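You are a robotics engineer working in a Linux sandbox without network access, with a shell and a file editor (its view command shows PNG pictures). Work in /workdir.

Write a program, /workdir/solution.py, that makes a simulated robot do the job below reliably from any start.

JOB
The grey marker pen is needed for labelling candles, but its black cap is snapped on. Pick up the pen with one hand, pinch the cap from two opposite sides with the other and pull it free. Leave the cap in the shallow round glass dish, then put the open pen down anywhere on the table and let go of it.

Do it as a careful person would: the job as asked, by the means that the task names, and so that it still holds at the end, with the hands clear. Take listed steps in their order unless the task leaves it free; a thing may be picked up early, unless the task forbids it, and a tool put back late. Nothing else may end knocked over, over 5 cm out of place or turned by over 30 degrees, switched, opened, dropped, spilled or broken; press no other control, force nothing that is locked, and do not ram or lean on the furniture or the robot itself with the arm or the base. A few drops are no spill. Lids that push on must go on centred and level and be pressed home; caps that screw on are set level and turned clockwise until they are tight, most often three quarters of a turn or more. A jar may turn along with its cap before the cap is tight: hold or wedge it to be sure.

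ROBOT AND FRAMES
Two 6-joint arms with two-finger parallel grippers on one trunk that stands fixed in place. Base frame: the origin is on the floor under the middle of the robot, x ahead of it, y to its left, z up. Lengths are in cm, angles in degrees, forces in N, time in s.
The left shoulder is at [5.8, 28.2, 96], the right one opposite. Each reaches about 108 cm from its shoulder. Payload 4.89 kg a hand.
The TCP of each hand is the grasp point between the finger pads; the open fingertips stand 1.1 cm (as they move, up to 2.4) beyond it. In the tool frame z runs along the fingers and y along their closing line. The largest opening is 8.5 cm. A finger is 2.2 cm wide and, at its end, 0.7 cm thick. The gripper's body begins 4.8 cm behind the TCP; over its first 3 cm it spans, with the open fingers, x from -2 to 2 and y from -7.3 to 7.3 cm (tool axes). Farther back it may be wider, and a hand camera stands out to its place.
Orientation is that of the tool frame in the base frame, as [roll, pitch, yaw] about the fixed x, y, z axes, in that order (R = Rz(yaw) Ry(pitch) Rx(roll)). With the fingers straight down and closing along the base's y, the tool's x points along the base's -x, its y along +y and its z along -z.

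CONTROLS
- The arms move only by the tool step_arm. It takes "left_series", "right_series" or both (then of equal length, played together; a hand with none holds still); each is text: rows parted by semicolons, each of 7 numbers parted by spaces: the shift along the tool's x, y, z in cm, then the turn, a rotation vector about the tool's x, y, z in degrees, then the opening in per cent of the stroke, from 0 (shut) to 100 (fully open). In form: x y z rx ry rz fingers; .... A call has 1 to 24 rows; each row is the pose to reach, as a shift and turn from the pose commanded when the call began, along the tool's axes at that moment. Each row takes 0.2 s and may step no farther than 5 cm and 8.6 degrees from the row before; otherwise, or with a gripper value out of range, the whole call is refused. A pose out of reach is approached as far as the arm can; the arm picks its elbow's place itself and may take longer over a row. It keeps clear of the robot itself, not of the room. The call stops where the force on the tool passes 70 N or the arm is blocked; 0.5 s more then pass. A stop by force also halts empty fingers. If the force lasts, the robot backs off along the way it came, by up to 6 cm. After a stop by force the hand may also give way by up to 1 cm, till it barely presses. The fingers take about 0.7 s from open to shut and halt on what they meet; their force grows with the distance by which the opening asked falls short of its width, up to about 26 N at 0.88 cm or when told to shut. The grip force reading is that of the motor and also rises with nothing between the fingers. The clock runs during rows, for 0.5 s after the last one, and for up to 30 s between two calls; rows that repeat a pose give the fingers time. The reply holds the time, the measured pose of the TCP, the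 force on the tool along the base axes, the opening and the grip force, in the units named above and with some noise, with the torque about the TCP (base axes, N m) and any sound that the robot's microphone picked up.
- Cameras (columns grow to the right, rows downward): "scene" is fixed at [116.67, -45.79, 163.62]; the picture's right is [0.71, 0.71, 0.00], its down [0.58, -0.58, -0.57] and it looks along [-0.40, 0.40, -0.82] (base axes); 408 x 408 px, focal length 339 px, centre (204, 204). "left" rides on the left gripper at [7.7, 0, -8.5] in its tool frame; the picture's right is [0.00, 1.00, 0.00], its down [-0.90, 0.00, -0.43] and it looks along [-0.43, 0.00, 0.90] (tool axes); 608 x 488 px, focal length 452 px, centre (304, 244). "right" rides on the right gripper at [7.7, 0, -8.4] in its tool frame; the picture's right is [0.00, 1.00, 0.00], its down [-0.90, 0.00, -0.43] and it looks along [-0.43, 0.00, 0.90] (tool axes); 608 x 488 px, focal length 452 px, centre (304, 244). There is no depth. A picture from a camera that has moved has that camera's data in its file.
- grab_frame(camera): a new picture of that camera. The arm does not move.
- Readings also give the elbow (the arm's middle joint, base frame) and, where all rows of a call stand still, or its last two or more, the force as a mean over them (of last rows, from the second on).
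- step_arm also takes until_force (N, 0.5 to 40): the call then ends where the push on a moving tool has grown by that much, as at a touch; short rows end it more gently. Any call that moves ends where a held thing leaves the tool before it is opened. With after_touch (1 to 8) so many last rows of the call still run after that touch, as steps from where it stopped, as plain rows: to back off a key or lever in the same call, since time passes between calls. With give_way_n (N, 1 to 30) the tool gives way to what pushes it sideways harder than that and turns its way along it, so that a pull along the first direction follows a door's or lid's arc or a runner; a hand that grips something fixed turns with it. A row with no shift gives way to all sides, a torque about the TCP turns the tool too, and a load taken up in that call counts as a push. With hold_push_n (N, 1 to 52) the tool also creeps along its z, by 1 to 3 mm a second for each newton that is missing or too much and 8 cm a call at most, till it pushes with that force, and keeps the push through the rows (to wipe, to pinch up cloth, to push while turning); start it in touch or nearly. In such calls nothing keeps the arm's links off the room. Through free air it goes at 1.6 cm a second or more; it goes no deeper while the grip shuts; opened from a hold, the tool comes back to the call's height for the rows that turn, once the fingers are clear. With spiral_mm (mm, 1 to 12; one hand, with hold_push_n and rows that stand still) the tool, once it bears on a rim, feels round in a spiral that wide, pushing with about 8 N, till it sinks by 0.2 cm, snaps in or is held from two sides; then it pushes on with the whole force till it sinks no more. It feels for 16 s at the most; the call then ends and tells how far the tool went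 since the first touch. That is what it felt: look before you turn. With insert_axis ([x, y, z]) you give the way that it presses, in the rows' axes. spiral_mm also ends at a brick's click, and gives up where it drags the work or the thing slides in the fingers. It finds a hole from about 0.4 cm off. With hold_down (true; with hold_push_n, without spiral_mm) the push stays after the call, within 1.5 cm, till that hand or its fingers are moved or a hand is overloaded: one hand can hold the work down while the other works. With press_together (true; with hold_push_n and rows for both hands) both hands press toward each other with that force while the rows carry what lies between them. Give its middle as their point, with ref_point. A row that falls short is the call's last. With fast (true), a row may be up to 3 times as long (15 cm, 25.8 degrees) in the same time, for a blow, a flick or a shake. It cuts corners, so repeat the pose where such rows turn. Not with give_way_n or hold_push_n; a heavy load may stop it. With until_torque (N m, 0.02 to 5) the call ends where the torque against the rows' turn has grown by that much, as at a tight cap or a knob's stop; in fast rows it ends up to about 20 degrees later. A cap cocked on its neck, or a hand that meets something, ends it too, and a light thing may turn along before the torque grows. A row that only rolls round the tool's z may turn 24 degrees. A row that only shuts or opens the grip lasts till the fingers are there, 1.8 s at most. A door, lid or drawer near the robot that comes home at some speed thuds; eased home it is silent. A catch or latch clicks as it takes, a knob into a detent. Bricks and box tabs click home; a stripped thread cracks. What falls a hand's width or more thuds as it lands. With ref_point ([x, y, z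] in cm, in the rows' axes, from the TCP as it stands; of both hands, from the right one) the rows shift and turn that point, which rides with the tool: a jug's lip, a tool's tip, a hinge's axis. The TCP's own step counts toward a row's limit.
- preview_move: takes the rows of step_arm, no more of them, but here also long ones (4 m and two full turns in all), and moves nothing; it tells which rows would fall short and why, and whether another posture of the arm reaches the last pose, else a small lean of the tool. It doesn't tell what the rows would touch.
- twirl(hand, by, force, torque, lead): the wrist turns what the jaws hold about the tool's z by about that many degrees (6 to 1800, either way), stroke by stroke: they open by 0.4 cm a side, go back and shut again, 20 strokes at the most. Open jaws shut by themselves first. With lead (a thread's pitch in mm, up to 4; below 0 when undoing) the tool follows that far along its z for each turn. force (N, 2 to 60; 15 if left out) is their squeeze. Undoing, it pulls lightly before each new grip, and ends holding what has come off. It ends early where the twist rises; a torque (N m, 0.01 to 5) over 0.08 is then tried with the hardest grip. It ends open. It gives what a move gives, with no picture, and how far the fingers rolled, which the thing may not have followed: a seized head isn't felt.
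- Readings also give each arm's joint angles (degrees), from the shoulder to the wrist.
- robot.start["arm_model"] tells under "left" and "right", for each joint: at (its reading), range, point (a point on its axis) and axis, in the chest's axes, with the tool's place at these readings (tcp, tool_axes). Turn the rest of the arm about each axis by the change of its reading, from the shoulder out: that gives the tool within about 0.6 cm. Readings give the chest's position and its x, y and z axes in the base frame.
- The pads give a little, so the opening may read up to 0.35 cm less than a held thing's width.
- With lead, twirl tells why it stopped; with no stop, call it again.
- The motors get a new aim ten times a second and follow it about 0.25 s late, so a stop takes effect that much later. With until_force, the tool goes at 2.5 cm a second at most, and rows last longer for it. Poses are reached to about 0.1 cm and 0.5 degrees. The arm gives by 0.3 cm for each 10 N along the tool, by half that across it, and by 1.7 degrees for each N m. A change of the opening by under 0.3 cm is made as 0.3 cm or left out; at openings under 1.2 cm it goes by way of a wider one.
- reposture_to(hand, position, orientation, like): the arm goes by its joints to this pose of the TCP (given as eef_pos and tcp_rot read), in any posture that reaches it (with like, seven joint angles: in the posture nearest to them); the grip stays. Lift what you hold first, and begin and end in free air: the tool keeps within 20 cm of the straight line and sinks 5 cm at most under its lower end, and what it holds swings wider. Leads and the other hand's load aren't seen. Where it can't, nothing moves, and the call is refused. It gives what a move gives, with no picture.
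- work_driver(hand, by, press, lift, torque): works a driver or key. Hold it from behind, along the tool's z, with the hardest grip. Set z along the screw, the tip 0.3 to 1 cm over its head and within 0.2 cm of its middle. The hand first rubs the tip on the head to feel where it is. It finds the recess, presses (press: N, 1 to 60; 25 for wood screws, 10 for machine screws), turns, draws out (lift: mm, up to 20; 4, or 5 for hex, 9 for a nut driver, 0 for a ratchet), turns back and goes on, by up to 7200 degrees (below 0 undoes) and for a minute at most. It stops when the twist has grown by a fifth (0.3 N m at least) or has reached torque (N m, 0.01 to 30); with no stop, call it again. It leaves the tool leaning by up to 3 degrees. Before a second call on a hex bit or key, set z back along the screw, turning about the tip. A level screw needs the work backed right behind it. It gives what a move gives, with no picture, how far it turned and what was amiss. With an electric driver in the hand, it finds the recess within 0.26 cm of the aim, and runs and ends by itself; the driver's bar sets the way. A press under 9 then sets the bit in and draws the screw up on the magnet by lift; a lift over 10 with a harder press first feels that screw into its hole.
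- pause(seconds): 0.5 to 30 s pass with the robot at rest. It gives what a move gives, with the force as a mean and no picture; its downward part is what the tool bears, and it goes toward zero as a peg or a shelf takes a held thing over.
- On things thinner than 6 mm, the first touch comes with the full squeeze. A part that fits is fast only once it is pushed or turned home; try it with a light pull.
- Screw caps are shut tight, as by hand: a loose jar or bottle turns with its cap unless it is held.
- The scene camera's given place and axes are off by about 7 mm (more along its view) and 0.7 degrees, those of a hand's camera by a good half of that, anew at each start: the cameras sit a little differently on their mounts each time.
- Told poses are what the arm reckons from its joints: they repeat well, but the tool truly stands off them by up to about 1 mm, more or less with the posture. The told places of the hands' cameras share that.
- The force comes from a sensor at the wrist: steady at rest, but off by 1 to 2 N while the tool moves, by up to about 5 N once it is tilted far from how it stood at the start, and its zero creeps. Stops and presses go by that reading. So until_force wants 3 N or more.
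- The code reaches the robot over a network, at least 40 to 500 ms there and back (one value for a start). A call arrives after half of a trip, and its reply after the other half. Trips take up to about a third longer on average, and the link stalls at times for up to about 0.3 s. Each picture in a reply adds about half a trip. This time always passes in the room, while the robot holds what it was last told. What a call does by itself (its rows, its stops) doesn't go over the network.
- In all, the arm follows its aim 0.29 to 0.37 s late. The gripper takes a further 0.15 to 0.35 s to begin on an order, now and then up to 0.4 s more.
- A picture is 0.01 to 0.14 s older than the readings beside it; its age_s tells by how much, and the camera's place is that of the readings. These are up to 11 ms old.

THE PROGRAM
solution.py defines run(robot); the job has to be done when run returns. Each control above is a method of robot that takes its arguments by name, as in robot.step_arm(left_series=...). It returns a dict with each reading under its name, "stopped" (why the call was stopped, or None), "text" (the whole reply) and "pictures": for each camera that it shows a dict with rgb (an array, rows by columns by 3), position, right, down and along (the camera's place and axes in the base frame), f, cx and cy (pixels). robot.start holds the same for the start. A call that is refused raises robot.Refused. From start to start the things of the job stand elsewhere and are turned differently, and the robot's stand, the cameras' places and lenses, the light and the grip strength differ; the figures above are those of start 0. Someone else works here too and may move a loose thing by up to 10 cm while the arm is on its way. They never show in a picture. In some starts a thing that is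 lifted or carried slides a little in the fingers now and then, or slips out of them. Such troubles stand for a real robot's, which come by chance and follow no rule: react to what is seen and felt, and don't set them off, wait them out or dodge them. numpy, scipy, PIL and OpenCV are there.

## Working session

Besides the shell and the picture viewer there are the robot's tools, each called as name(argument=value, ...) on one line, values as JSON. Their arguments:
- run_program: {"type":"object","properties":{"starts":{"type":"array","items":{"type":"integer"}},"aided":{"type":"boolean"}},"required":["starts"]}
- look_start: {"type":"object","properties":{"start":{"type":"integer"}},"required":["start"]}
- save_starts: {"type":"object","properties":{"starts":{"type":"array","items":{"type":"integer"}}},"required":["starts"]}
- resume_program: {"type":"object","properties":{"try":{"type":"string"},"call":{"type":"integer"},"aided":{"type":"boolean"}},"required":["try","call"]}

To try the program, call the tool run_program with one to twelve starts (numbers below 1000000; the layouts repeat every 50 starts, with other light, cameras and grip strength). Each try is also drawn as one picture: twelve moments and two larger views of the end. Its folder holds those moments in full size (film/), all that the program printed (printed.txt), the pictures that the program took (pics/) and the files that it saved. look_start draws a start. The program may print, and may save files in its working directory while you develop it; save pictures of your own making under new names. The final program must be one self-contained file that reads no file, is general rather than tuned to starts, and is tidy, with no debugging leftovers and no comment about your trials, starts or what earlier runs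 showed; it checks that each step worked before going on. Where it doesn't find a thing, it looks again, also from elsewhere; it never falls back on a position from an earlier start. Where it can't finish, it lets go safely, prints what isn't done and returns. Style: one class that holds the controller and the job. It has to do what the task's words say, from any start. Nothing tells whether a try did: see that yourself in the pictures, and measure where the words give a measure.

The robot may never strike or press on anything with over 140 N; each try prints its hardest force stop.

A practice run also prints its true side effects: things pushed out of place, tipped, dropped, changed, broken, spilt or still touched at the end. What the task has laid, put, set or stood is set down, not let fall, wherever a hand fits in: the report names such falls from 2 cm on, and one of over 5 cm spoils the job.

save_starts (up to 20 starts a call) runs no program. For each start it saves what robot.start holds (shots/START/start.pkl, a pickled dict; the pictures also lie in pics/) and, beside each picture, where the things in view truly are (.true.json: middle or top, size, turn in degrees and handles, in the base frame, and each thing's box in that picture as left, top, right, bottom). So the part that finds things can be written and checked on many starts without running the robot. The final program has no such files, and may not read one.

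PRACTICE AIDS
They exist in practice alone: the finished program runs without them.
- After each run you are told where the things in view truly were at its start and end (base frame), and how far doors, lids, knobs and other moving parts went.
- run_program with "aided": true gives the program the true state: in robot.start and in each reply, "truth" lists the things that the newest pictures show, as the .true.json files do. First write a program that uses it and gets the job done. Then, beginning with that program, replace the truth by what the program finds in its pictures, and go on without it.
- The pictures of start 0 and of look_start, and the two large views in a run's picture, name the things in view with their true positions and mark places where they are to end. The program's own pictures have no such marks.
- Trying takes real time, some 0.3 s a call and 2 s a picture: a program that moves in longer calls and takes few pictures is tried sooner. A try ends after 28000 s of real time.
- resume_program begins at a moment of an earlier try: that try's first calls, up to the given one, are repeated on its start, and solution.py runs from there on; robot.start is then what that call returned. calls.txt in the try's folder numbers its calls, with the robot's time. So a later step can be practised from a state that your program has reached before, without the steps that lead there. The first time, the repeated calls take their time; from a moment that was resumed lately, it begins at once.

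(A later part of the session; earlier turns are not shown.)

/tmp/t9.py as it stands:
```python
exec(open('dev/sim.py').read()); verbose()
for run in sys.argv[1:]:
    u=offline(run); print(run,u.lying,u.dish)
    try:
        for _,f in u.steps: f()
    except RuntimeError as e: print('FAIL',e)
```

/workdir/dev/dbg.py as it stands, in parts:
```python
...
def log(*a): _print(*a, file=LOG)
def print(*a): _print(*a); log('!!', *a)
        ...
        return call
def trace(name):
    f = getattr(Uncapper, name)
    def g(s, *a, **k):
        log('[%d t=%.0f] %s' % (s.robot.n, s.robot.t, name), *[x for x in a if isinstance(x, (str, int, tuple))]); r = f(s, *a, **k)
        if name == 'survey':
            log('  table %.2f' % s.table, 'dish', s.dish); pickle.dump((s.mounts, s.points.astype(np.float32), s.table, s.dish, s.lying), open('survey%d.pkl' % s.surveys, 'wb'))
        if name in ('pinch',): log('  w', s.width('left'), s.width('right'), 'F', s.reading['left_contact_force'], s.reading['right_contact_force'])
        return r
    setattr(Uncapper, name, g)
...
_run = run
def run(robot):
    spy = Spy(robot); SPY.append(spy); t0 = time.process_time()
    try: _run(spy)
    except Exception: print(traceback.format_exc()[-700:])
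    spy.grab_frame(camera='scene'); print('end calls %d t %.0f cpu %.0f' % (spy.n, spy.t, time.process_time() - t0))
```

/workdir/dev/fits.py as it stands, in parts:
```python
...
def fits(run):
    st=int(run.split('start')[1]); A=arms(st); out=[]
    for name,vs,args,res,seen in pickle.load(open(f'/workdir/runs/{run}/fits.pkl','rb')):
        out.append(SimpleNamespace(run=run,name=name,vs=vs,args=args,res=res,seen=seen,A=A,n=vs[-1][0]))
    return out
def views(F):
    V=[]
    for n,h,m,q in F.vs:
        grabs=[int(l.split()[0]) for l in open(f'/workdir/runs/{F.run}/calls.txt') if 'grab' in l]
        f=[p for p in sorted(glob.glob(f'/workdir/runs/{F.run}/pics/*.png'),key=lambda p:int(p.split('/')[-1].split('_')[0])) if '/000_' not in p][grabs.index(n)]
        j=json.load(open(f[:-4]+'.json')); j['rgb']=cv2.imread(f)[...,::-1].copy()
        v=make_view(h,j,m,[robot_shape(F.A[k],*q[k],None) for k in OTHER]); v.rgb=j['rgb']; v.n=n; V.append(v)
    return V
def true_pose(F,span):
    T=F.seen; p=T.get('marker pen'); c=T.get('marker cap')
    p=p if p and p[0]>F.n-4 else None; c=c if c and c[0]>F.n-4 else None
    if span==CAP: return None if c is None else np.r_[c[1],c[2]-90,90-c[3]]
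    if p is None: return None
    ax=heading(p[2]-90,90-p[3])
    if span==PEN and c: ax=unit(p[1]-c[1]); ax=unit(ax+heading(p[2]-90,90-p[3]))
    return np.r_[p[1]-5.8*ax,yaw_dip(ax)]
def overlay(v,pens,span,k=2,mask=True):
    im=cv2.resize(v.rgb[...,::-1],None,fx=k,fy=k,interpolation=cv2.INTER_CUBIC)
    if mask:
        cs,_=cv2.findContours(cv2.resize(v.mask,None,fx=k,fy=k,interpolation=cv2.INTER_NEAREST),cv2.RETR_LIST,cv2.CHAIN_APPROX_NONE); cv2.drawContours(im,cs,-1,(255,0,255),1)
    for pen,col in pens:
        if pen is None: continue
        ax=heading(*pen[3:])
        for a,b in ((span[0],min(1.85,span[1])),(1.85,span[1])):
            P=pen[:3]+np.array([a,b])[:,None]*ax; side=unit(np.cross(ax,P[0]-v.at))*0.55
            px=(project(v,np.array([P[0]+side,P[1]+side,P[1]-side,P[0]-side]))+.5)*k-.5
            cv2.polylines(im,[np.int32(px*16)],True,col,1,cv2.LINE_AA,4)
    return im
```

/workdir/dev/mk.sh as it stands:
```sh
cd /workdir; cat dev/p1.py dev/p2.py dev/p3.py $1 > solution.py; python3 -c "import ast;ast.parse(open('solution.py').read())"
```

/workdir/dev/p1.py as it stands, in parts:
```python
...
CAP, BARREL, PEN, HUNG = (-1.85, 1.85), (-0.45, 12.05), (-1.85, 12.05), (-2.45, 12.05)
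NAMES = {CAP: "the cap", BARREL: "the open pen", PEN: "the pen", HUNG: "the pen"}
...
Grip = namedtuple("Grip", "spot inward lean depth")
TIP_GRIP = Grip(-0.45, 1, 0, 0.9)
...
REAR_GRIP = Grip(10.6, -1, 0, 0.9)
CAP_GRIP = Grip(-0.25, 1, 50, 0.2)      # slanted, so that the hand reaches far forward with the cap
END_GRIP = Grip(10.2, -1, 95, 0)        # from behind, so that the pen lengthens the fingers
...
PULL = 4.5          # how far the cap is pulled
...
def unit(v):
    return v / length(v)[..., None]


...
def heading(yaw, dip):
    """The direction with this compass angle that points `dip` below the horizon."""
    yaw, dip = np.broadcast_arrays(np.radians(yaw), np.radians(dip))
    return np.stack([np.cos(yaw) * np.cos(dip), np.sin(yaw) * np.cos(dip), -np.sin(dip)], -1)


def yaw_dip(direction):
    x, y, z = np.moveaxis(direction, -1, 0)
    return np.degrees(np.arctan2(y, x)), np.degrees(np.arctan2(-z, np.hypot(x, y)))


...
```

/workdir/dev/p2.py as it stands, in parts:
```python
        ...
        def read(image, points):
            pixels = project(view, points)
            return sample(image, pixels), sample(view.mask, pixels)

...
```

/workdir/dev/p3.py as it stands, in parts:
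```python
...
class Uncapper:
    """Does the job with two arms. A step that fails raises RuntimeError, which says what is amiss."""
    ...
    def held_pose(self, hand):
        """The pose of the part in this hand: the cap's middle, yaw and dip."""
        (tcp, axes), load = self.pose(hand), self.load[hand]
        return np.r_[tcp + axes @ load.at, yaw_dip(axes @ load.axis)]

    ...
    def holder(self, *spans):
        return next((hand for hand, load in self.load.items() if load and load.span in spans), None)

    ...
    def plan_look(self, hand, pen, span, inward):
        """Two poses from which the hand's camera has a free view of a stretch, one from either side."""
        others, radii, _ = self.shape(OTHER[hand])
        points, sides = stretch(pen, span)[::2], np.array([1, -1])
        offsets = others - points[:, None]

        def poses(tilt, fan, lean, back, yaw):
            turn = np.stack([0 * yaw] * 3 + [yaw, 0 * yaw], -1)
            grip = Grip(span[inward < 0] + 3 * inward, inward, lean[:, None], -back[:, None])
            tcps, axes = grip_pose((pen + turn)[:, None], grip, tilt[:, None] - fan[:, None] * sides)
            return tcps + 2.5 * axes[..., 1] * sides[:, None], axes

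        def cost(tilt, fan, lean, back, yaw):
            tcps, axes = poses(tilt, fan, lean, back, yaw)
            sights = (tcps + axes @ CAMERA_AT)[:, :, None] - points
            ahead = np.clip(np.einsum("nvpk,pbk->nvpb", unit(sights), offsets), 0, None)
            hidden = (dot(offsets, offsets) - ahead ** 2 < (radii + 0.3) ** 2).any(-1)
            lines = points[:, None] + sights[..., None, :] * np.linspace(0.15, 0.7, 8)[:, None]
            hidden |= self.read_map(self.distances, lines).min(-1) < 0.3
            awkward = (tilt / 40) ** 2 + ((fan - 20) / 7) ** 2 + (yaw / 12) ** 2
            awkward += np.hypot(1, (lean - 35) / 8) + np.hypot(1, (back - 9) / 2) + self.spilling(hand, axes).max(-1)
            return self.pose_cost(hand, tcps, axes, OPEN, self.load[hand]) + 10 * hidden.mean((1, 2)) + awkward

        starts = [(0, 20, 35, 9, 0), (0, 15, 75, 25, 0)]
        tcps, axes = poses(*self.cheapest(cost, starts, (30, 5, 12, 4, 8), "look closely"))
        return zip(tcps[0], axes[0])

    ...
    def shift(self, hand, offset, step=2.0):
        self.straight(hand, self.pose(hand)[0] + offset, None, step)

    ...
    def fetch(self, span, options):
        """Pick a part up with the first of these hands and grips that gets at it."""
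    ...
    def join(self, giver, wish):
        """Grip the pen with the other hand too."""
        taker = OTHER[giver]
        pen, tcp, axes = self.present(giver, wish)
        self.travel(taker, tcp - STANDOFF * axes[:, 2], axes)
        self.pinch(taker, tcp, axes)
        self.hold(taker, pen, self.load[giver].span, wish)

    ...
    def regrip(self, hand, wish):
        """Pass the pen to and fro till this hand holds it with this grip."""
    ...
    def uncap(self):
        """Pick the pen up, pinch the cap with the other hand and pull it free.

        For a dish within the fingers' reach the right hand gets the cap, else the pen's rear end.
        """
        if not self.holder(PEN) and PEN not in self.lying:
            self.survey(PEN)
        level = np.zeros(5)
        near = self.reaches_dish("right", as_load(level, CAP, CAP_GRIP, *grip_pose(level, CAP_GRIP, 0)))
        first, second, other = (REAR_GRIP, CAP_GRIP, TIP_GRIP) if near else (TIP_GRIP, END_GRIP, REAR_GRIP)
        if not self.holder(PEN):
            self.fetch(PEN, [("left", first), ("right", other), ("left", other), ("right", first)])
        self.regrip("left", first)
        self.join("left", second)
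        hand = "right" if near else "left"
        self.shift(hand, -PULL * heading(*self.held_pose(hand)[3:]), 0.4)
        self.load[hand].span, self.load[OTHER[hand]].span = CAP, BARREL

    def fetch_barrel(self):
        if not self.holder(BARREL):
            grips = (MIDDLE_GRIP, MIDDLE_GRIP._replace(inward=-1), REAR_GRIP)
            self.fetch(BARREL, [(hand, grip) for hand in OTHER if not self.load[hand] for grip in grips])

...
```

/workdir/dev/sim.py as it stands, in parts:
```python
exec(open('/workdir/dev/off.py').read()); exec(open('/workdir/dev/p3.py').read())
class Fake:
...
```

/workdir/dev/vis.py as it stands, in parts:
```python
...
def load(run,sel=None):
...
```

```bash
cd /workdir && python3 - <<'E'
s=open('dev/p3.py').read()
old=s[s.index('        first, second, other = (REAR_GRIP, CAP_GRIP'):s.index('    def fetch_barrel')]
new='''        holder, puller = ("left", "right") if near else ("right", "left")
        if not self.holder(PEN):
            self.fetch(PEN, [(holder, REAR_GRIP), (puller, TIP_GRIP), (puller, REAR_GRIP), (holder, TIP_GRIP)])
        self.regrip("left", REAR_GRIP if near else TIP_GRIP)
        self.join("left", CAP_GRIP if near else END_GRIP)
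        self.shift(puller, -PULL * heading(*self.held_pose(puller)[3:]), 0.4)
        self.load[puller].span, self.load[holder].span = CAP, BARREL

'''
s=s.replace(old,new).replace("((fan - 20) / 7)","((fan - 30) / 7)").replace("starts = [(0, 20, 35, 9, 0), (0, 15, 75, 25, 0)]","starts = [(0, 25, 35, 9, 0), (0, 20, 75, 25, 0)]")
open('dev/p3.py','w').write(s)
E
python3 /tmp/t9.py 013_start0 012_start1 012_start8 2>&1 | cut -c1-150
```

```text
013_start0 {(-1.85, 12.05): array([ 97.,  13.,  85., -90.,   0.])} [117.   -17.2   77.25]
   set the cap in the dish [112.5  -21.25 -52.05  39.87  75.97] cost 134.43 1.2s
   take hold [-28.52   0.16   4.32  -0.03] cost 3.35 0.3s
   look closely [-27.33  27.95  34.49   9.41  -6.53] cost 3.98 0.6s
   take hold [-28.01   0.16   4.38  -0.03] cost 2.86 0.3s
   pass the pen [  86.69   28.14   83.   -105.08   -1.92   66.39  -11.44] cost 6.39 2.3s
   look closely [19.   28.81 30.82  8.94  2.91] cost 5.04 0.7s
   take hold [-10.54  -0.     0.04  -0.  ] cost 1.04 0.3s
   pass the pen [  91.83   28.05   94.56 -141.01   -5.56   14.79   -9.34] cost 7.30 2.3s
   look closely [-19.43  30.31  38.44   9.18   4.48] cost 4.84 0.6s
   take hold [-10.37   0.    -0.08   0.  ] cost 0.74 0.3s
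   set the cap in the dish [  89.87    4.43 -141.7    -5.06    3.97] cost 1422.36 1.4s
   look closely [ 0.   33.08 68.37 23.45  0.25] cost 128.26 0.7s
FAIL look closely
012_start1 {(-1.85, 12.05): array([102.,   8.,  85., -90.,   0.])} [117.8   -1.2   77.25]
   set the cap in the dish [106.72  -3.08  67.91  43.7  -69.79] cost 423.29 1.2s
   take hold [-33.72   0.08   5.93  -0.05] cost 3.37 0.3s
   look closely [-34.71  28.09  33.78   9.46  -7.26] cost 4.38 0.6s
   take hold [-33.38   0.08   6.11  -0.05] cost 2.87 0.3s
   pass the pen [ 88.57  29.26  84.34 -70.2   -2.18  67.28 -10.61] cost 6.59 2.3s
   look closely [16.63 29.45 41.47  9.05  0.63] cost 4.28 0.7s
   take hold [-9.29 -0.    0.05 -0.  ] cost 1.09 0.3s
   pass the pen [  95.17   24.67   93.54 -124.38   -6.72   18.29   -8.25] cost 7.26 2.3s
   look closely [-14.81  29.55  40.79   9.15  -1.64] cost 4.61 0.7s
   take hold [-9.21 -0.   -0.08  0.  ] cost 0.75 0.3s
   set the cap in the dish [ 99.66  10.3  -33.21 -19.09  -9.37] cost 594.13 1.4s
   look closely [-20.66  14.49  72.78  38.16  -3.21] cost 26.59 0.7s
   tip the cap into the dish [118.08  -1.02  10.08  10.82   9.33  33.36   1.34] cost 14.92 1.7s
   look closely [-17.87  24.06  42.3   17.58   5.64] cost 8.48 0.7s
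   pass the pen [  94.02   26.34   94.36 -122.29   -5.4    10.85    6.77] cost 9.45 2.3s
   look closely [37.27 27.18 14.55  8.66  7.28] cost 7.06 0.7s
   take hold [11.32 -0.    0.05 -0.  ] cost 1.13 0.3s
   lay the open pen down [ 90.69  26.34 -92.07   0.  ] cost 1.13 1.0s
   look closely [21.67 29.32 33.11  9.02  1.09] cost 2.70 0.6s
012_start8 {(-1.85, 12.05): array([102.,   3.,  85., -90.,   0.])} [122.1  -25.    77.25]
   set the cap in the dish [114.27 -28.96 -45.99  41.5   77.7 ] cost 172.84 1.3s
   take hold [-30.03   0.15   3.84  -0.03] cost 3.29 0.3s
   look closely [-32.2   28.04  33.73   9.36  -7.16] cost 4.21 0.7s
   take hold [-29.73   0.15   3.82  -0.03] cost 2.82 0.3s
   pass the pen [ 88.67  25.6   85.4  -62.7   -2.32  69.37 -10.29] cost 6.75 2.4s
   look closely [13.2  30.21 36.88  9.06 -0.78] cost 4.00 0.7s
   take hold [-8.94 -0.    0.05 -0.  ] cost 1.08 0.3s
   pass the pen [  95.27   18.37   93.58 -124.33   -7.11   20.98   -7.76] cost 7.32 2.4s
   look closely [-20.94  29.43  38.09   9.1    0.54] cost 4.51 0.7s
   take hold [-8.68  0.   -0.09 -0.  ] cost 0.80 0.3s
   set the cap in the dish [ 94.12  -3.87 -18.15 -53.04 -44.46] cost 1727.37 1.4s
   look closely [-6.66 23.57 71.86 31.38 21.25] cost 21.31 0.7s
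   tip the cap into the dish [122.58 -24.92  22.89   0.05   8.1   28.61   0.11] cost 3.55 1.7s
   look closely [ 0.81 23.23 44.12 16.57 10.82] cost 9.59 0.8s
   pass the pen [  93.4    20.69   94.43 -120.71   -5.57   10.51    7.82] cost 9.68 2.4s
   look closely [33.62 24.11 22.72  8.34  8.33] cost 6.26 0.7s
   take hold [12.39 -0.    0.05 -0.  ] cost 1.07 0.3s
   lay the open pen down [ 90.69  21.77 -91.91   0.  ] cost 1.14 1.0s
   look closely [21.23 29.28 32.7   9.08  1.03] cost 2.74 0.6s
```

```bash
cd /workdir && python3 - <<'E'
s=open('dev/dbg.py').read()
s=s.replace("""        log('[%d t=%.0f] %s' % (s.robot.n, s.robot.t, name), *[x for x in a if isinstance(x, (str, int, tuple))]); r = f(s, *a, **k)
""","""        log('[%d t=%.0f] %s' % (s.robot.n, s.robot.t, name), *[NAMES.get(x, x) if not isinstance(x, Grip) else x.spot for x in a if isinstance(x, (str, int, tuple))]); save(s)
        if name == STOP[0]: raise SystemExit
        r = f(s, *a, **k); save(s)
""")
s=s.replace("""            log('  table %.2f' % s.table, 'dish', s.dish); pickle.dump((s.mounts, s.points.astype(np.float32), s.table, s.dish, s.lying), open('survey%d.pkl' % s.surveys, 'wb'))
""","""            log('  table %.2f' % s.table, 'dish', s.dish); pickle.dump((s.points.astype(np.float32), s.distances.astype(np.float16), s.bare), open('map%d.pkl' % s.surveys, 'wb'))
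""")
s=s.replace("def trace(name):","""STOP = [None]; RESUME = []; STATES = {}; ACT = [None]
def save(s):
    d = {k: v for k, v in s.__dict__.items() if k not in ('robot', 'reading', 'steps', 'points', 'distances', 'bare', 'load')}
    d['load'] = {h: l and dict(l.__dict__, grip=tuple(l.grip)) for h, l in s.load.items()}; d['left_steps'] = len(s.steps)
    STATES[s.robot.n] = pickle.dumps(d); pickle.dump(STATES, open('states.pkl', 'wb'))
def restore(u, run, n, maprun=None):
    d = pickle.loads(pickle.load(open('/workdir/runs/%s/states.pkl' % run, 'rb'))[n]); u.steps = u.steps[-d.pop('left_steps'):]
    d['load'] = {h: l and SimpleNamespace(**dict(l, grip=Grip(*l['grip']))) for h, l in d['load'].items()}; u.__dict__.update(d)
    p, dist, u.bare = pickle.load(open('/workdir/runs/%s/map%d.pkl' % (maprun or run, u.surveys), 'rb')); u.points = p.astype(float); u.distances = dist.astype(float); u.robot.n = n
def trace(name):""")
old=s[s.index("    try: _run(spy)"):s.index("    except Exception")]
s=s.replace(old,"""    try:
        if RESUME:
            spy.start = dict(pickle.load(open('/workdir/shots/%d/start.pkl' % (int(RESUME[0].split('start')[1]) % 50), 'rb')), **robot.start)
            u = Uncapper(spy); restore(u, *RESUME); (ACT[0] or Uncapper.work)(u)
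        else: _run(spy)
    except SystemExit: pass
""")
open('dev/dbg.py','w').write(s)
E
echo 'STOP[0]="hang_cap"' > dev/x.py; sh dev/mk.sh "dev/dbg.py dev/x.py"
```

```text
(no output)
```

run_program(starts=[0,1,6,9], aided=true)

```text
start 0: the program ran to its end; ended at 268 s after 138 calls; force stops 0; side effects: marker is still touched; marker/cap is still touched; picture: runs/020_start0/film.png
truly, at the start (base frame, cm): marker pen middle [97.0, 7.2, 85.0], turned 0.0 degrees; glass dish middle [117.0, -17.2, 76.7], turned -83.0 degrees; round scale tare key middle [81.4, -22.7, 77.8], slid to -0.0 (shut 0.0, open 0.1); round scale power key middle [81.2, -31.2, 77.8], slid to -0.0 (shut 0.0, open 0.1)
truly, at the end (base frame, cm): marker pen middle [87.5, 25.3, 96.2], turned -16.0 degrees; glass dish middle [117.0, -17.2, 76.7], turned -83.0 degrees; marker cap middle [93.8, 33.5, 95.4], turned -15.0 degrees; wooden pot middle [106.1, 33.4, 79.0], turned -90.0 degrees; hot plate plug middle [99.7, 53.0, 83.8], turned 90.0 degrees; candle middle [97.0, 8.0, 80.3], turned -90.0 degrees; small clear jar middle [108.2, 21.2, 80.3], turned -90.0 degrees; white candle jar middle [116.4, 18.5, 81.1], turned -90.0 degrees; hot plate cord middle [114.2, 50.4, 76.8]; tall steel jug middle [90.7, -8.6, 82.1], turned -29.0 degrees; wick holder middle [105.6, -9.7, 86.5], turned -78.0 degrees; wick holder middle [127.0, 35.0, 76.4], turned 0.0 degrees; wick middle [105.5, -9.5, 84.5], turned -90.0 degrees; grey candle jar middle [105.5, -9.5, 81.1], turned -90.0 degrees; black box lid middle [130.6, 22.6, 79.6], turned -88.0 degrees; black box middle [130.6, 22.6, 77.9], turned -88.0 degrees
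truly, parts that move: round scale tare key slides from 0 (shut) to 1 (open) mm: -0 at the start, -0 to -0 on the way, -0 at the end; round scale power key slides from 0 (shut) to 1 (open) mm: -0 at the start, -0 to -0 on the way, -0 at the end; thermometer trigger slides from 0 (shut) to 5 (open) mm: -0 at the start, -0 to -0 on the way, -0 at the end
end calls 138 t 266 cpu 75

start 1: the program ran to its end; ended at 237 s after 138 calls; force stops 0; side effects: marker is still touched; marker/cap is still touched; picture: runs/020_start1/film.png
truly, at the start (base frame, cm): marker pen middle [102.0, 2.2, 85.0], turned 0.0 degrees; glass dish middle [117.8, -1.2, 76.7], turned 0.0 degrees; round scale power key middle [86.2, -36.2, 77.8], slid to -0.0 (shut 0.0, open 0.1); round scale tare key middle [86.4, -27.7, 77.8], slid to -0.0 (shut 0.0, open 0.1); bar spoon middle [97.1, -48.9, 88.8], turned -116.0 degrees; round scale middle [92.7, -32.1, 76.9], turned -92.0 degrees; tall steel jug middle [95.7, -13.6, 82.1], turned -29.0 degrees; shallow plastic cup middle [86.8, -57.1, 77.1], turned -90.0 degrees; small steel jug middle [96.1, -54.2, 81.1], turned 67.0 degrees
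truly, at the end (base frame, cm): marker pen middle [92.3, 20.4, 94.6], turned -13.0 degrees; glass dish middle [117.8, -1.2, 76.7], turned 0.0 degrees; marker cap middle [98.5, 28.5, 93.6], turned -13.0 degrees; wooden pot middle [111.1, 28.4, 79.0], turned -90.0 degrees; candle middle [102.0, 3.0, 80.3], turned -90.0 degrees; small clear jar middle [113.2, 16.2, 80.3], turned -90.0 degrees; white candle jar middle [121.4, 13.5, 81.1], turned -90.0 degrees; hot plate cord middle [119.2, 45.4, 76.8]; tall steel jug middle [95.7, -13.6, 82.1], turned -29.0 degrees; wick holder middle [110.6, -14.7, 86.5], turned -78.0 degrees; wick holder middle [132.0, 30.0, 76.4], turned 0.0 degrees; wick middle [110.5, -14.5, 84.5], turned -90.0 degrees; grey candle jar middle [110.5, -14.5, 81.1], turned -90.0 degrees; black box lid middle [135.6, 17.6, 79.6], turned -88.0 degrees; black box middle [135.6, 17.6, 77.9], turned -88.0 degrees
truly, parts that move: round scale power key slides from 0 (shut) to 1 (open) mm: -0 at the start, -0 to -0 on the way, -0 at the end; round scale tare key slides from 0 (shut) to 1 (open) mm: -0 at the start, -0 to -0 on the way, -0 at the end; thermometer trigger slides from 0 (shut) to 5 (open) mm: -0 at the start, -0 to -0 on the way, -0 at the end
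end calls 138 t 235 cpu 73

start 6: the program ran to its end; ended at 615 s after 383 calls; force stops 0; side effects: none; picture: runs/020_start6/film.png
truly, at the start (base frame, cm): marker pen middle [102.0, 2.2, 85.0], turned 0.0 degrees; glass dish middle [120.5, -2.2, 76.7], turned 165.0 degrees; round scale tare key middle [86.4, -27.7, 77.8], slid to -0.0 (shut 0.0, open 0.1); round scale power key middle [86.2, -36.2, 77.8], slid to -0.0 (shut 0.0, open 0.1)
truly, at the end (base frame, cm): marker pen middle [91.9, 20.3, 76.5], turned -75.0 degrees; glass dish middle [120.5, -2.2, 76.7], turned 165.0 degrees; round scale power key middle [86.2, -36.2, 77.8], slid to -0.0 (shut 0.0, open 0.1); shallow plastic cup middle [86.8, -57.1, 77.1], turned -90.0 degrees
truly, parts that move: round scale tare key slides from 0 (shut) to 1 (open) mm: -0 at the start, -0 to -0 on the way, -0 at the end; round scale power key slides from 0 (shut) to 1 (open) mm: -0 at the start, -0 to -0 on the way, -0 at the end; thermometer trigger slides from 0 (shut) to 5 (open) mm: -0 at the start, -0 to -0 on the way, -0 at the end
Setback: the pen has slipped from the left hand.
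Setback: the pen is not where it was.
Setback: the right hand has missed its grip.
Setback: the right hand has missed its grip.
Setback: the right hand has missed its grip.
Setback: the right hand has missed its grip.
Setback: the right hand has missed its grip.
Setback: the right hand has missed its grip.
Setback: the right hand has missed its grip.
Setback: the right hand has missed its grip.
Setback: the right hand has missed its grip.
Setback: the right hand has missed its grip.
Setback: the right hand has missed its grip.
Setback: the right hand has missed its grip.
Not done: the cap is not pulled off; the cap is not in the dish; the open pen is not put down.
end calls 383 t 615 cpu 167

start 9: the program ran to its end; ended at 278 s after 138 calls; force stops 0; side effects: marker is still touched; marker/cap is still touched; picture: runs/020_start9/film.png
truly, at the start (base frame, cm): marker pen middle [102.0, 2.2, 85.0], turned 0.0 degrees; glass dish middle [119.0, -0.2, 76.7], turned -135.0 degrees; round scale tare key middle [86.4, -27.7, 77.8], slid to -0.0 (shut 0.0, open 0.1); round scale power key middle [86.2, -36.2, 77.8], slid to -0.0 (shut 0.0, open 0.1); round scale middle [92.7, -32.1, 76.9], turned -92.0 degrees
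truly, at the end (base frame, cm): marker pen middle [93.0, 21.3, 94.6], turned 38.0 degrees; glass dish middle [119.0, -0.2, 76.7], turned -135.0 degrees; marker cap middle [100.5, 28.3, 93.3], turned 41.0 degrees; wooden pot middle [111.1, 28.4, 79.0], turned -90.0 degrees; small clear jar middle [113.2, 16.2, 80.3], turned -90.0 degrees; candle middle [102.0, 3.0, 80.3], turned -90.0 degrees; white candle jar middle [121.4, 13.5, 81.1], turned -90.0 degrees; hot plate cord middle [119.2, 45.4, 76.8]; tall steel jug middle [95.7, -13.6, 82.1], turned -29.0 degrees; wick holder middle [132.0, 30.0, 76.4], turned 0.0 degrees; wick holder middle [110.6, -14.7, 86.5], turned -78.0 degrees; black box lid middle [135.6, 17.6, 79.6], turned -88.0 degrees; wick middle [110.5, -14.5, 84.5], turned -90.0 degrees; black box middle [135.6, 17.6, 77.9], turned -88.0 degrees; grey candle jar middle [110.5, -14.5, 81.1], turned -90.0 degrees
truly, parts that move: round scale tare key slides from 0 (shut) to 1 (open) mm: -0 at the start, -0 to -0 on the way, -0 at the end; round scale power key slides from 0 (shut) to 1 (open) mm: -0 at the start, -0 to -0 on the way, -0 at the end; thermometer trigger slides from 0 (shut) to 5 (open) mm: -0 at the start, -0 to -0 on the way, -0 at the end
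end calls 138 t 276 cpu 71
```

```bash
cd /workdir && for s in 0 1 6 9; do echo == $s; cut -c1-170 runs/020_start$s/log.txt | grep -v "truth\|take hold\|inspect_"; done
```

```text
== 0
[0 t=0] survey the pen
   find_rim [116.95 -17.12  77.24] 0.50 
   find_part [ 96.74  13.03  85.08 -89.12  -0.  ] 0.68  | pen al -0.03 ac 0.19 yaw 1 dip -0
  table 76.09 dish [116.95 -17.12  77.24]
  plan set the cap in the dish [112.39 -21.14 -53.03  41.48  75.84] cost 135.0
[99 t=166] pick right the pen 10.6
   fit_pen [ 96.82  13.4   85.13 -88.97   0.51] 0.85  | pen al -0.40 ac 0.10 yaw 1 dip 1 | cap al -0.40 ac 0.14
   fit_pen [ 96.86  12.97  85.15 -89.64  -0.28] 0.74  | pen al 0.03 ac 0.21 yaw 0 dip -0 | cap al 0.03 ac 0.16
[106 t=181] pinch right
  w 8.5 1.05 F [0.4, -0.1, 0.5] [-1.3, 0.2, -0.4]
[110 t=190] join right -0.45
  plan pass the pen [  86.88   28.1    83.07 -106.21   -1.87   66.31  -11.04] cost 6.3
   fit_pen [  86.67   27.35   82.72 -106.29   -1.84] 0.79  | pen al 0.33 ac 0.31 yaw -3 dip 0 | cap al 0.36 ac 0.19
[117 t=210] pinch left
  w 1.05 1.05 F [0.1, -0.2, 0.5] [-1.1, 0.9, -0.8]
[120 t=216] let_go right
[125 t=230] join left 10.2
  plan pass the pen [  90.87   29.51   95.47 -127.95   -4.45    7.9     9.1 ] cost 7.2
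   fit_pen [  91.24   30.21   96.01 -127.61   -2.4 ] 0.73  | pen al -0.37 ac 0.08 yaw -23 dip 3 | cap al -0.39 ac 0.45
[133 t=256] pinch right
  w 1.05 0.96 F [-0.4, -0.1, 0.5] [-3.8, -1.6, -0.7]
    >> 137 left None ['heard: pop'] [93.75, 33.67, 96.7] F [-0.1, -0.3, 0.3] w 1.05 0.96
  plan set the cap in the dish [  87.47    4.62 -120.36   -2.8    -4.38] cost 2123.4
[137 t=266] hang_cap left
!! end calls 138 t 266 cpu 75
== 1
[0 t=0] survey the pen
   find_rim [117.88  -1.26  77.27] 0.62 
   find_part [101.87   7.9   85.2  -89.24  -0.  ] 0.73  | pen al 0.09 ac 0.21 yaw 1 dip -0
  table 76.11 dish [117.88  -1.26  77.27]
  plan set the cap in the dish [103.19  -3.64  68.61  49.58 -54.65] cost 341.5
[99 t=143] pick right the pen 10.6
   fit_pen [102.09   8.38  84.98 -90.38   0.01] 0.81  | pen al -0.38 ac 0.05 yaw -0 dip 0 | cap al -0.38 ac 0.18
   fit_pen [101.85   8.04  85.3  -90.48  -0.  ] 0.77  | pen al -0.04 ac 0.36 yaw -0 dip -0 | cap al -0.04 ac 0.31
[106 t=156] pinch right
  w 8.5 1.04 F [-0.1, 0.6, -0.3] [2.5, 0.7, 1.4]
[110 t=164] join right -0.45
  plan pass the pen [ 88.84  28.19  83.72 -64.45  -2.61  65.96 -10.9 ] cost 6.5
   fit_pen [ 88.88  27.51  83.83 -63.81  -2.04] 0.84  | pen al 0.32 ac 0.08 yaw -1 dip -0 | cap al 0.25 ac 0.08
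[117 t=184] pinch left
  w 1.2 0.99 F [0.2, 0.6, 0.1] [2.5, 0.5, 1.3]
[120 t=190] let_go right
[125 t=201] join left 10.2
  plan pass the pen [  95.72   24.65   93.83 -128.01   -6.58   19.4    -8.4 ] cost 7.3
   fit_pen [  95.94   25.19   94.21 -127.04   -4.24] 0.72  | pen al -0.23 ac 0.06 yaw -22 dip 2 | cap al -0.21 ac 0.33
[133 t=226] pinch right
  w 1.09 0.99 F [0.2, 1.1, -0.3] [0.8, -0.1, 0.6]
    >> 137 left None ['heard: pop'] [98.36, 29.04, 94.99] F [-0.1, 1.0, -0.5] w 1.09 0.99
  plan set the cap in the dish [ 93.26   6.97  40.89  26.33 -19.65] cost 1120.3
[137 t=235] hang_cap left
!! end calls 138 t 235 cpu 73
== 6
[0 t=0] survey the pen
   find_rim [120.56  -2.29  77.29] 0.57 
   find_part [101.82   7.88  85.28 -89.07   0.  ] 0.76  | pen al 0.12 ac 0.29 yaw 1 dip 0
  table 76.22 dish [120.56  -2.29  77.29]
  plan set the cap in the dish [105.98  -5.67  22.5   11.53 -32.83] cost 495.1
[99 t=142] pick right the pen 10.6
   fit_pen [102.1    8.07  85.04 -90.56  -0.28] 0.78  | pen al -0.07 ac 0.08 yaw -1 dip -0 | cap al -0.07 ac 0.20
   fit_pen [101.87   7.99  85.34 -90.15   0.  ] 0.76  | pen al 0.01 ac 0.37 yaw -0 dip 0 | cap al 0.01 ac 0.34
[106 t=156] pinch right
  w 8.5 1.06 F [0.0, 0.4, -0.2] [0.5, -0.5, 1.7]
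[110 t=163] join right -0.45
  plan pass the pen [ 89.09  29.4   85.4  -75.77  -2.42  69.29  -8.73] cost 6.6
   fit_pen [ 89.13  28.96  85.33 -75.58  -2.34] 0.86  | pen al 0.35 ac 0.05 yaw -3 dip 1 | cap al 0.38 ac 0.14
[117 t=182] pinch left
  w 1.16 0.99 F [-0.2, 0.3, 0.9] [2.0, -2.8, 2.8]
[120 t=187] let_go right
[125 t=199] join left 10.2
  plan pass the pen [  95.18   22.24   93.96 -129.77   -6.55   20.43   -8.59] cost 7.4
    >> 126 left stopped in row 10 (left hand): the held thing left the tool; the comma ['heard: thud'] [94.51, 23.91, 94.07] F [0.3, 0.9, 0.1] w 0.0 2.64
!! Setback: the pen has slipped from the left hand.
[126 t=204] regroup
  plan set the cap in the dish [105.98  -5.67  22.5   11.53 -32.83] cost 495.1
[127 t=209] pick right the pen 10.6
   fit_pen [  95.92   27.58   76.91 -140.66   -0.01] 0.56  | pen al -1.81 ac 0.41 yaw 11 dip -0 | cap al -1.82 ac 1.02
   find_part [78.75 16.83 75.73 55.42  0.1 ] 0.26  | pen al -5.50 ac 5.93 yaw -153 dip 0 | cap al -16.58 ac 8.47
!! Setback: the pen is not where it was.
[133 t=221] regroup
[133 t=221] survey the pen
   find_rim [120.56  -2.32  77.28] 0.47 
   find_part [  95.13   25.51   76.51 -153.4     0.01] 0.70  | pen al -0.00 ac 0.13 yaw -1 dip 0
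  table 76.22 dish [120.56  -2.32  77.28]
  plan set the cap in the dish [ 99.23  -3.22  88.28  58.99 -58.83] cost 520.7
[233 t=368] pick right the pen 10.6
   fit_pen [  95.49   25.61   76.65 -151.95    0.78] 0.82  | pen al -0.37 ac 0.12 yaw 0 dip 1 | cap al -0.30 ac 0.30
   fit_pen [  95.42   25.79   76.28 -151.12   -0.  ] 0.85  | pen al -0.39 ac 0.22 yaw 1 dip -0 | cap al -0.32 ac 0.23
[241 t=386] pinch right
    >> 243 right stopped in row 6 (right hand): the force on the tool changed by as muc [] [86.6, 22.07, 80.2] F [1.9, -2.1, 0.9] w 8.51 3.17
!! Setback: the right hand has missed its grip.
[245 t=392] regroup
  plan set the cap in the dish [ 99.23  -3.22  88.28  58.99 -58.83] cost 521.3
[246 t=395] pick right the pen 10.6
   fit_pen [  96.27   24.64   76.73 -153.11    1.16] 0.77  | pen al -0.41 ac 0.12 yaw -0 dip 1 | cap al -0.49 ac 0.14
   fit_pen [  96.17   24.63   76.61 -153.12    0.83] 0.81  | pen al -0.31 ac 0.05 yaw -0 dip 1 | cap al -0.39 ac 0.06
[253 t=404] pinch right
    >> 255 right stopped in row 7 (right hand): the force on the tool changed by as muc [] [87.58, 21.66, 79.86] F [3.0, -0.4, 3.7] w 8.51 3.17
!! Setback: the right hand has missed its grip.
[257 t=411] regroup
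  plan set the cap in the dish [ 99.23  -3.22  88.28  58.99 -58.83] cost 521.3
[258 t=413] pick right the pen 10.6
   fit_pen [  96.94   23.17   76.79 -160.36    1.84] 0.83  | pen al -0.40 ac 0.10 yaw -0 dip 2 | cap al -0.41 ac 0.25
   fit_pen [  96.95   23.34   76.07 -158.45    0.  ] 0.78  | pen al -0.46 ac 0.44 yaw 2 dip 0 | cap al -0.47 ac 0.53
[265 t=423] pinch right
    >> 267 right stopped in row 7 (right hand): the force on the tool changed by as muc [] [88.25, 21.58, 79.85] F [3.1, -1.2, 3.4] w 8.51 3.17
!! Setback: the right hand has missed its grip.
[269 t=429] regroup
  plan set the cap in the dish [ 99.23  -3.22  88.28  58.99 -58.83] cost 521.3
[270 t=432] pick right the pen 10.6
   fit_pen [  97.52   22.02   76.71 -165.63    0.99] 0.82  | pen al -0.41 ac 0.11 yaw -1 dip 1 | cap al -0.39 ac 0.27
   fit_pen [  97.38   22.21   76.25 -164.64    0.  ] 0.84  | pen al -0.32 ac 0.26 yaw 0 dip 0 | cap al -0.30 ac 0.25
[277 t=442] pinch right
    >> 279 right stopped in row 8 (right hand): the force on the tool changed by as muc [] [88.36, 21.21, 79.93] F [1.2, -1.0, 2.5] w 8.51 3.17
!! Setback: the right hand has missed its grip.
[281 t=448] regroup
  plan set the cap in the dish [ 99.23  -3.22  88.28  58.99 -58.83] cost 521.2
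[282 t=451] pick right the pen 10.6
   fit_pen [  97.22   21.37   76.65 -167.29   -0.11] 0.77  | pen al -0.16 ac 0.17 yaw -0 dip -0 | cap al -0.19 ac 0.23
   fit_pen [  97.28   21.42   76.65 -166.97   -0.02] 0.81  | pen al -0.22 ac 0.16 yaw 0 dip -0 | cap al -0.25 ac 0.20
[289 t=461] pinch right
    >> 291 right stopped in row 7 (right hand): the force on the tool changed by as muc [] [87.35, 20.35, 80.04] F [1.9, -1.7, 0.8] w 8.51 3.17
!! Setback: the right hand has missed its grip.
[293 t=467] regroup
  plan set the cap in the dish [ 99.23  -3.22  88.28  58.99 -58.83] cost 521.2
[294 t=470] pick right the pen 10.6
   fit_pen [  97.57   21.54   76.7  -168.03    2.91] 0.81  | pen al -0.54 ac 0.18 yaw -1 dip 3 | cap al -0.46 ac 0.24
   fit_pen [  97.74   22.09   75.61 -165.65   -0.  ] 0.82  | pen al -0.84 ac 0.96 yaw 1 dip -0 | cap al -0.75 ac 0.95
[301 t=480] pinch right
    >> 303 right stopped in row 8 (right hand): the force on the tool changed by as muc [] [88.54, 21.99, 79.4] F [1.9, -1.7, 1.7] w 8.51 3.17
!! Setback: the right hand has missed its grip.
[306 t=488] regroup
  plan set the cap in the dish [ 99.23  -3.22  88.28  58.99 -58.83] cost 521.2
[307 t=491] pick right the pen 10.6
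   fit_pen [  97.68   21.58   76.65 -166.58    0.57] 0.81  | pen al -0.65 ac 0.09 yaw 0 dip 1 | cap al -0.56 ac 0.21
   fit_pen [  97.31   21.66   76.34 -166.2    -0.01] 0.85  | pen al -0.31 ac 0.19 yaw 1 dip -0 | cap al -0.22 ac 0.16
[314 t=501] pinch right
    >> 316 right stopped in row 6 (right hand): the force on the tool changed by as muc [] [88.0, 20.61, 80.06] F [2.0, -1.1, 1.3] w 8.51 3.17
!! Setback: the right hand has missed its grip.
[318 t=507] regroup
  plan set the cap in the dish [ 99.23  -3.22  88.28  58.99 -58.83] cost 521.2
[319 t=510] pick right the pen 10.6
   fit_pen [  97.66   21.74   76.71 -168.07    3.94] 0.83  | pen al -0.52 ac 0.26 yaw -2 dip 4 | cap al -0.55 ac 0.25
   fit_pen [  97.36   21.66   76.71 -165.23   -0.  ] 0.84  | pen al -0.21 ac 0.27 yaw 1 dip -0 | cap al -0.21 ac 0.29
[326 t=519] pinch right
    >> 328 right stopped in row 9 (right hand): the force on the tool changed by as muc [] [88.66, 22.28, 79.39] F [2.7, -1.0, 1.8] w 8.51 3.17
!! Setback: the right hand has missed its grip.
[331 t=528] regroup
  plan set the cap in the dish [ 99.23  -3.22  88.28  58.99 -58.83] cost 521.2
[332 t=531] pick right the pen 10.6
   fit_pen [  97.37   21.71   76.6  -165.74    0.1 ] 0.77  | pen al -0.24 ac 0.12 yaw 0 dip 0 | cap al -0.24 ac 0.19
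   fit_pen [  97.55   22.     76.05 -165.18   -0.02] 0.86  | pen al -0.49 ac 0.46 yaw 1 dip -0 | cap al -0.49 ac 0.46
[339 t=541] pinch right
    >> 341 right stopped in row 7 (right hand): the force on the tool changed by as muc [] [88.38, 20.68, 80.11] F [1.4, -0.9, 0.1] w 8.51 3.2
!! Setback: the right hand has missed its grip.
[343 t=548] regroup
  plan set the cap in the dish [ 99.23  -3.22  88.28  58.99 -58.83] cost 521.2
[344 t=550] pick right the pen 10.6
   fit_pen [  97.85   21.46   76.83 -165.93    2.37] 0.83  | pen al -0.43 ac 0.09 yaw 0 dip 2 | cap al -0.44 ac 0.26
   fit_pen [  97.68   21.53   76.3  -165.72    0.02] 0.78  | pen al -0.28 ac 0.20 yaw 0 dip 0 | cap al -0.28 ac 0.30
[351 t=560] pinch right
    >> 353 right stopped in row 6 (right hand): the force on the tool changed by as muc [] [88.46, 20.6, 80.03] F [1.8, -1.3, 1.0] w 8.51 3.2
!! Setback: the right hand has missed its grip.
[355 t=566] regroup
  plan set the cap in the dish [ 99.23  -3.22  88.28  58.99 -58.83] cost 521.2
[356 t=569] pick right the pen 10.6
   fit_pen [  97.9    21.48   76.87 -166.01    2.46] 0.84  | pen al -0.48 ac 0.10 yaw -0 dip 2 | cap al -0.49 ac 0.28
   fit_pen [  97.73   21.49   76.53 -165.57   -0.18] 0.77  | pen al -0.31 ac 0.06 yaw 0 dip -0 | cap al -0.32 ac 0.11
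[363 t=578] pinch right
    >> 365 right stopped in row 7 (right hand): the force on the tool changed by as muc [] [88.36, 20.53, 80.12] F [2.2, -1.7, 1.1] w 8.51 3.2
!! Setback: the right hand has missed its grip.
[367 t=585] regroup
  plan set the cap in the dish [ 99.23  -3.22  88.28  58.99 -58.83] cost 521.2
[368 t=587] pick right the pen 10.6
   fit_pen [  97.96   21.6    76.79 -165.94    2.3 ] 0.82  | pen al -0.46 ac 0.04 yaw -1 dip 2 | cap al -0.56 ac 0.21
   fit_pen [  97.78   21.67   76.39 -165.65    0.  ] 0.78  | pen al -0.28 ac 0.13 yaw -1 dip 0 | cap al -0.38 ac 0.21
[375 t=597] pinch right
    >> 377 right stopped in row 6 (right hand): the force on the tool changed by as muc [] [88.45, 20.66, 80.08] F [2.0, -1.9, 1.3] w 8.51 3.2
!! Setback: the right hand has missed its grip.
[379 t=603] regroup
[379 t=603] give_up
!! Not done: the cap is not pulled off; the cap is not in the dish; the open pen is not put down.
!! end calls 383 t 615 cpu 167
== 9
[0 t=0] survey the pen
   find_rim [119.1   -0.2   77.03] 0.57 
   find_part [101.78   7.99  85.21 -88.92   0.  ] 0.74  | pen al 0.01 ac 0.24 yaw 1 dip 0
  table 75.99 dish [119.1   -0.2   77.03]
  plan set the cap in the dish [105.28  -6.14  22.03  15.48 -37.08] cost 360.5
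[99 t=174] pick right the pen 10.6
   fit_pen [102.03   8.36  85.04 -90.28  -0.02] 0.82  | pen al -0.36 ac 0.04 yaw -0 dip -0 | cap al -0.36 ac 0.13
   fit_pen [101.81   8.    85.31 -90.14  -0.  ] 0.75  | pen al -0.00 ac 0.37 yaw -0 dip -0 | cap al -0.00 ac 0.32
[106 t=189] pinch right
  w 8.5 0.99 F [0.4, 0.2, 0.9] [-0.7, -0.2, 0.8]
[110 t=198] join right -0.45
  plan pass the pen [ 88.55  29.08  84.05 -67.93  -2.18  66.6  -10.83] cost 6.5
   fit_pen [ 88.8   28.55  84.11 -67.78  -1.58] 0.80  | pen al 0.23 ac 0.03 yaw -3 dip 0 | cap al 0.31 ac 0.14
[117 t=220] pinch left
  w 1.03 0.99 F [0.3, 0.5, 0.6] [-0.7, 0.2, 0.1]
[120 t=226] let_go right
[125 t=239] join left 10.2
  plan pass the pen [  96.97   25.01   93.96 -136.65   -6.14   26.67   -9.09] cost 7.4
   fit_pen [  97.31   25.44   94.13 -137.01   -6.19] 0.73  | pen al -0.12 ac 0.17 yaw -84 dip 1 | cap al -0.14 ac 0.35
[133 t=266] pinch right
  w 1.03 1.03 F [1.2, 1.1, 1.1] [-1.9, -0.7, 1.3]
    >> 137 left None ['heard: pop'] [100.23, 29.04, 94.75] F [0.8, 0.5, 0.6] w 1.03 1.03
  plan set the cap in the dish [107.49  19.21 102.3   47.17 -16.93] cost 751.4
[137 t=276] hang_cap left
!! end calls 138 t 276 cpu 71
```

```bash
cd /workdir && python3 - <<'E'
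s=open('dev/fits.py').read()
old=s[s.index("    ax=heading(p[2]-90"):s.index("def overlay")]
s=s.replace(old,"""    if span==PEN and c: ax=unit(p[1]-c[1]); ax=heading(yaw_dip(ax)[0],(yaw_dip(ax)[1]+90-p[3])/2)
    elif span==PEN: ax=heading(F.res[0][3],90-p[3])
    else: ax=heading(p[2]-90 if abs((p[2]-90-F.res[0][3]+180)%360-180)<4 else F.res[0][3],90-p[3])
    return np.r_[p[1]-5.8*ax,yaw_dip(ax)]
""")
open('dev/fits.py','w').write(s)
E
cat > /tmp/a.py <<'E'
exec(open('/workdir/dev/fits.py').read())
ims=[]
for run,n in (('020_start6',133),('020_start0',104),('020_start1',132)):
    FF=[f for f in fits(run) if f.name=='fit_pen' and len(f.vs)==2]; F=min(FF,key=lambda f:abs(f.n-n)); V=views(F); tp=true_pose(F,PEN); print(F.n,F.args[0],F.res,tp)
    ims.append(np.hstack([overlay(v,[(F.res[0],(0,0,255)),(tp,(0,255,0))],PEN,1) for v in V]))
cv2.imwrite('/tmp/o.png',np.vstack(ims))
E
python3 /tmp/a.py
```

```text
133 [  94.56   23.1    76.77 -122.92    0.  ] (array([  95.92,   27.58,   76.91, -140.66,   -0.01]), np.float64(0.5608978946652031)) [  95.04   25.67   76.5  -150.38    0.  ]
104 [ 96.74  13.03  85.08 -89.12  -0.  ] (array([ 96.82,  13.4 ,  85.13, -88.97,   0.51]), np.float64(0.8512809721090026)) [ 96.9   13.    85.   -89.01   0.  ]
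132 [  95.66   24.69   93.85 -127.65   -6.56] (array([  95.94,   25.19,   94.21, -127.04,   -4.24]), np.float64(0.7238262065532748)) [  95.79   24.99   93.95 -127.27   -6.45]
```

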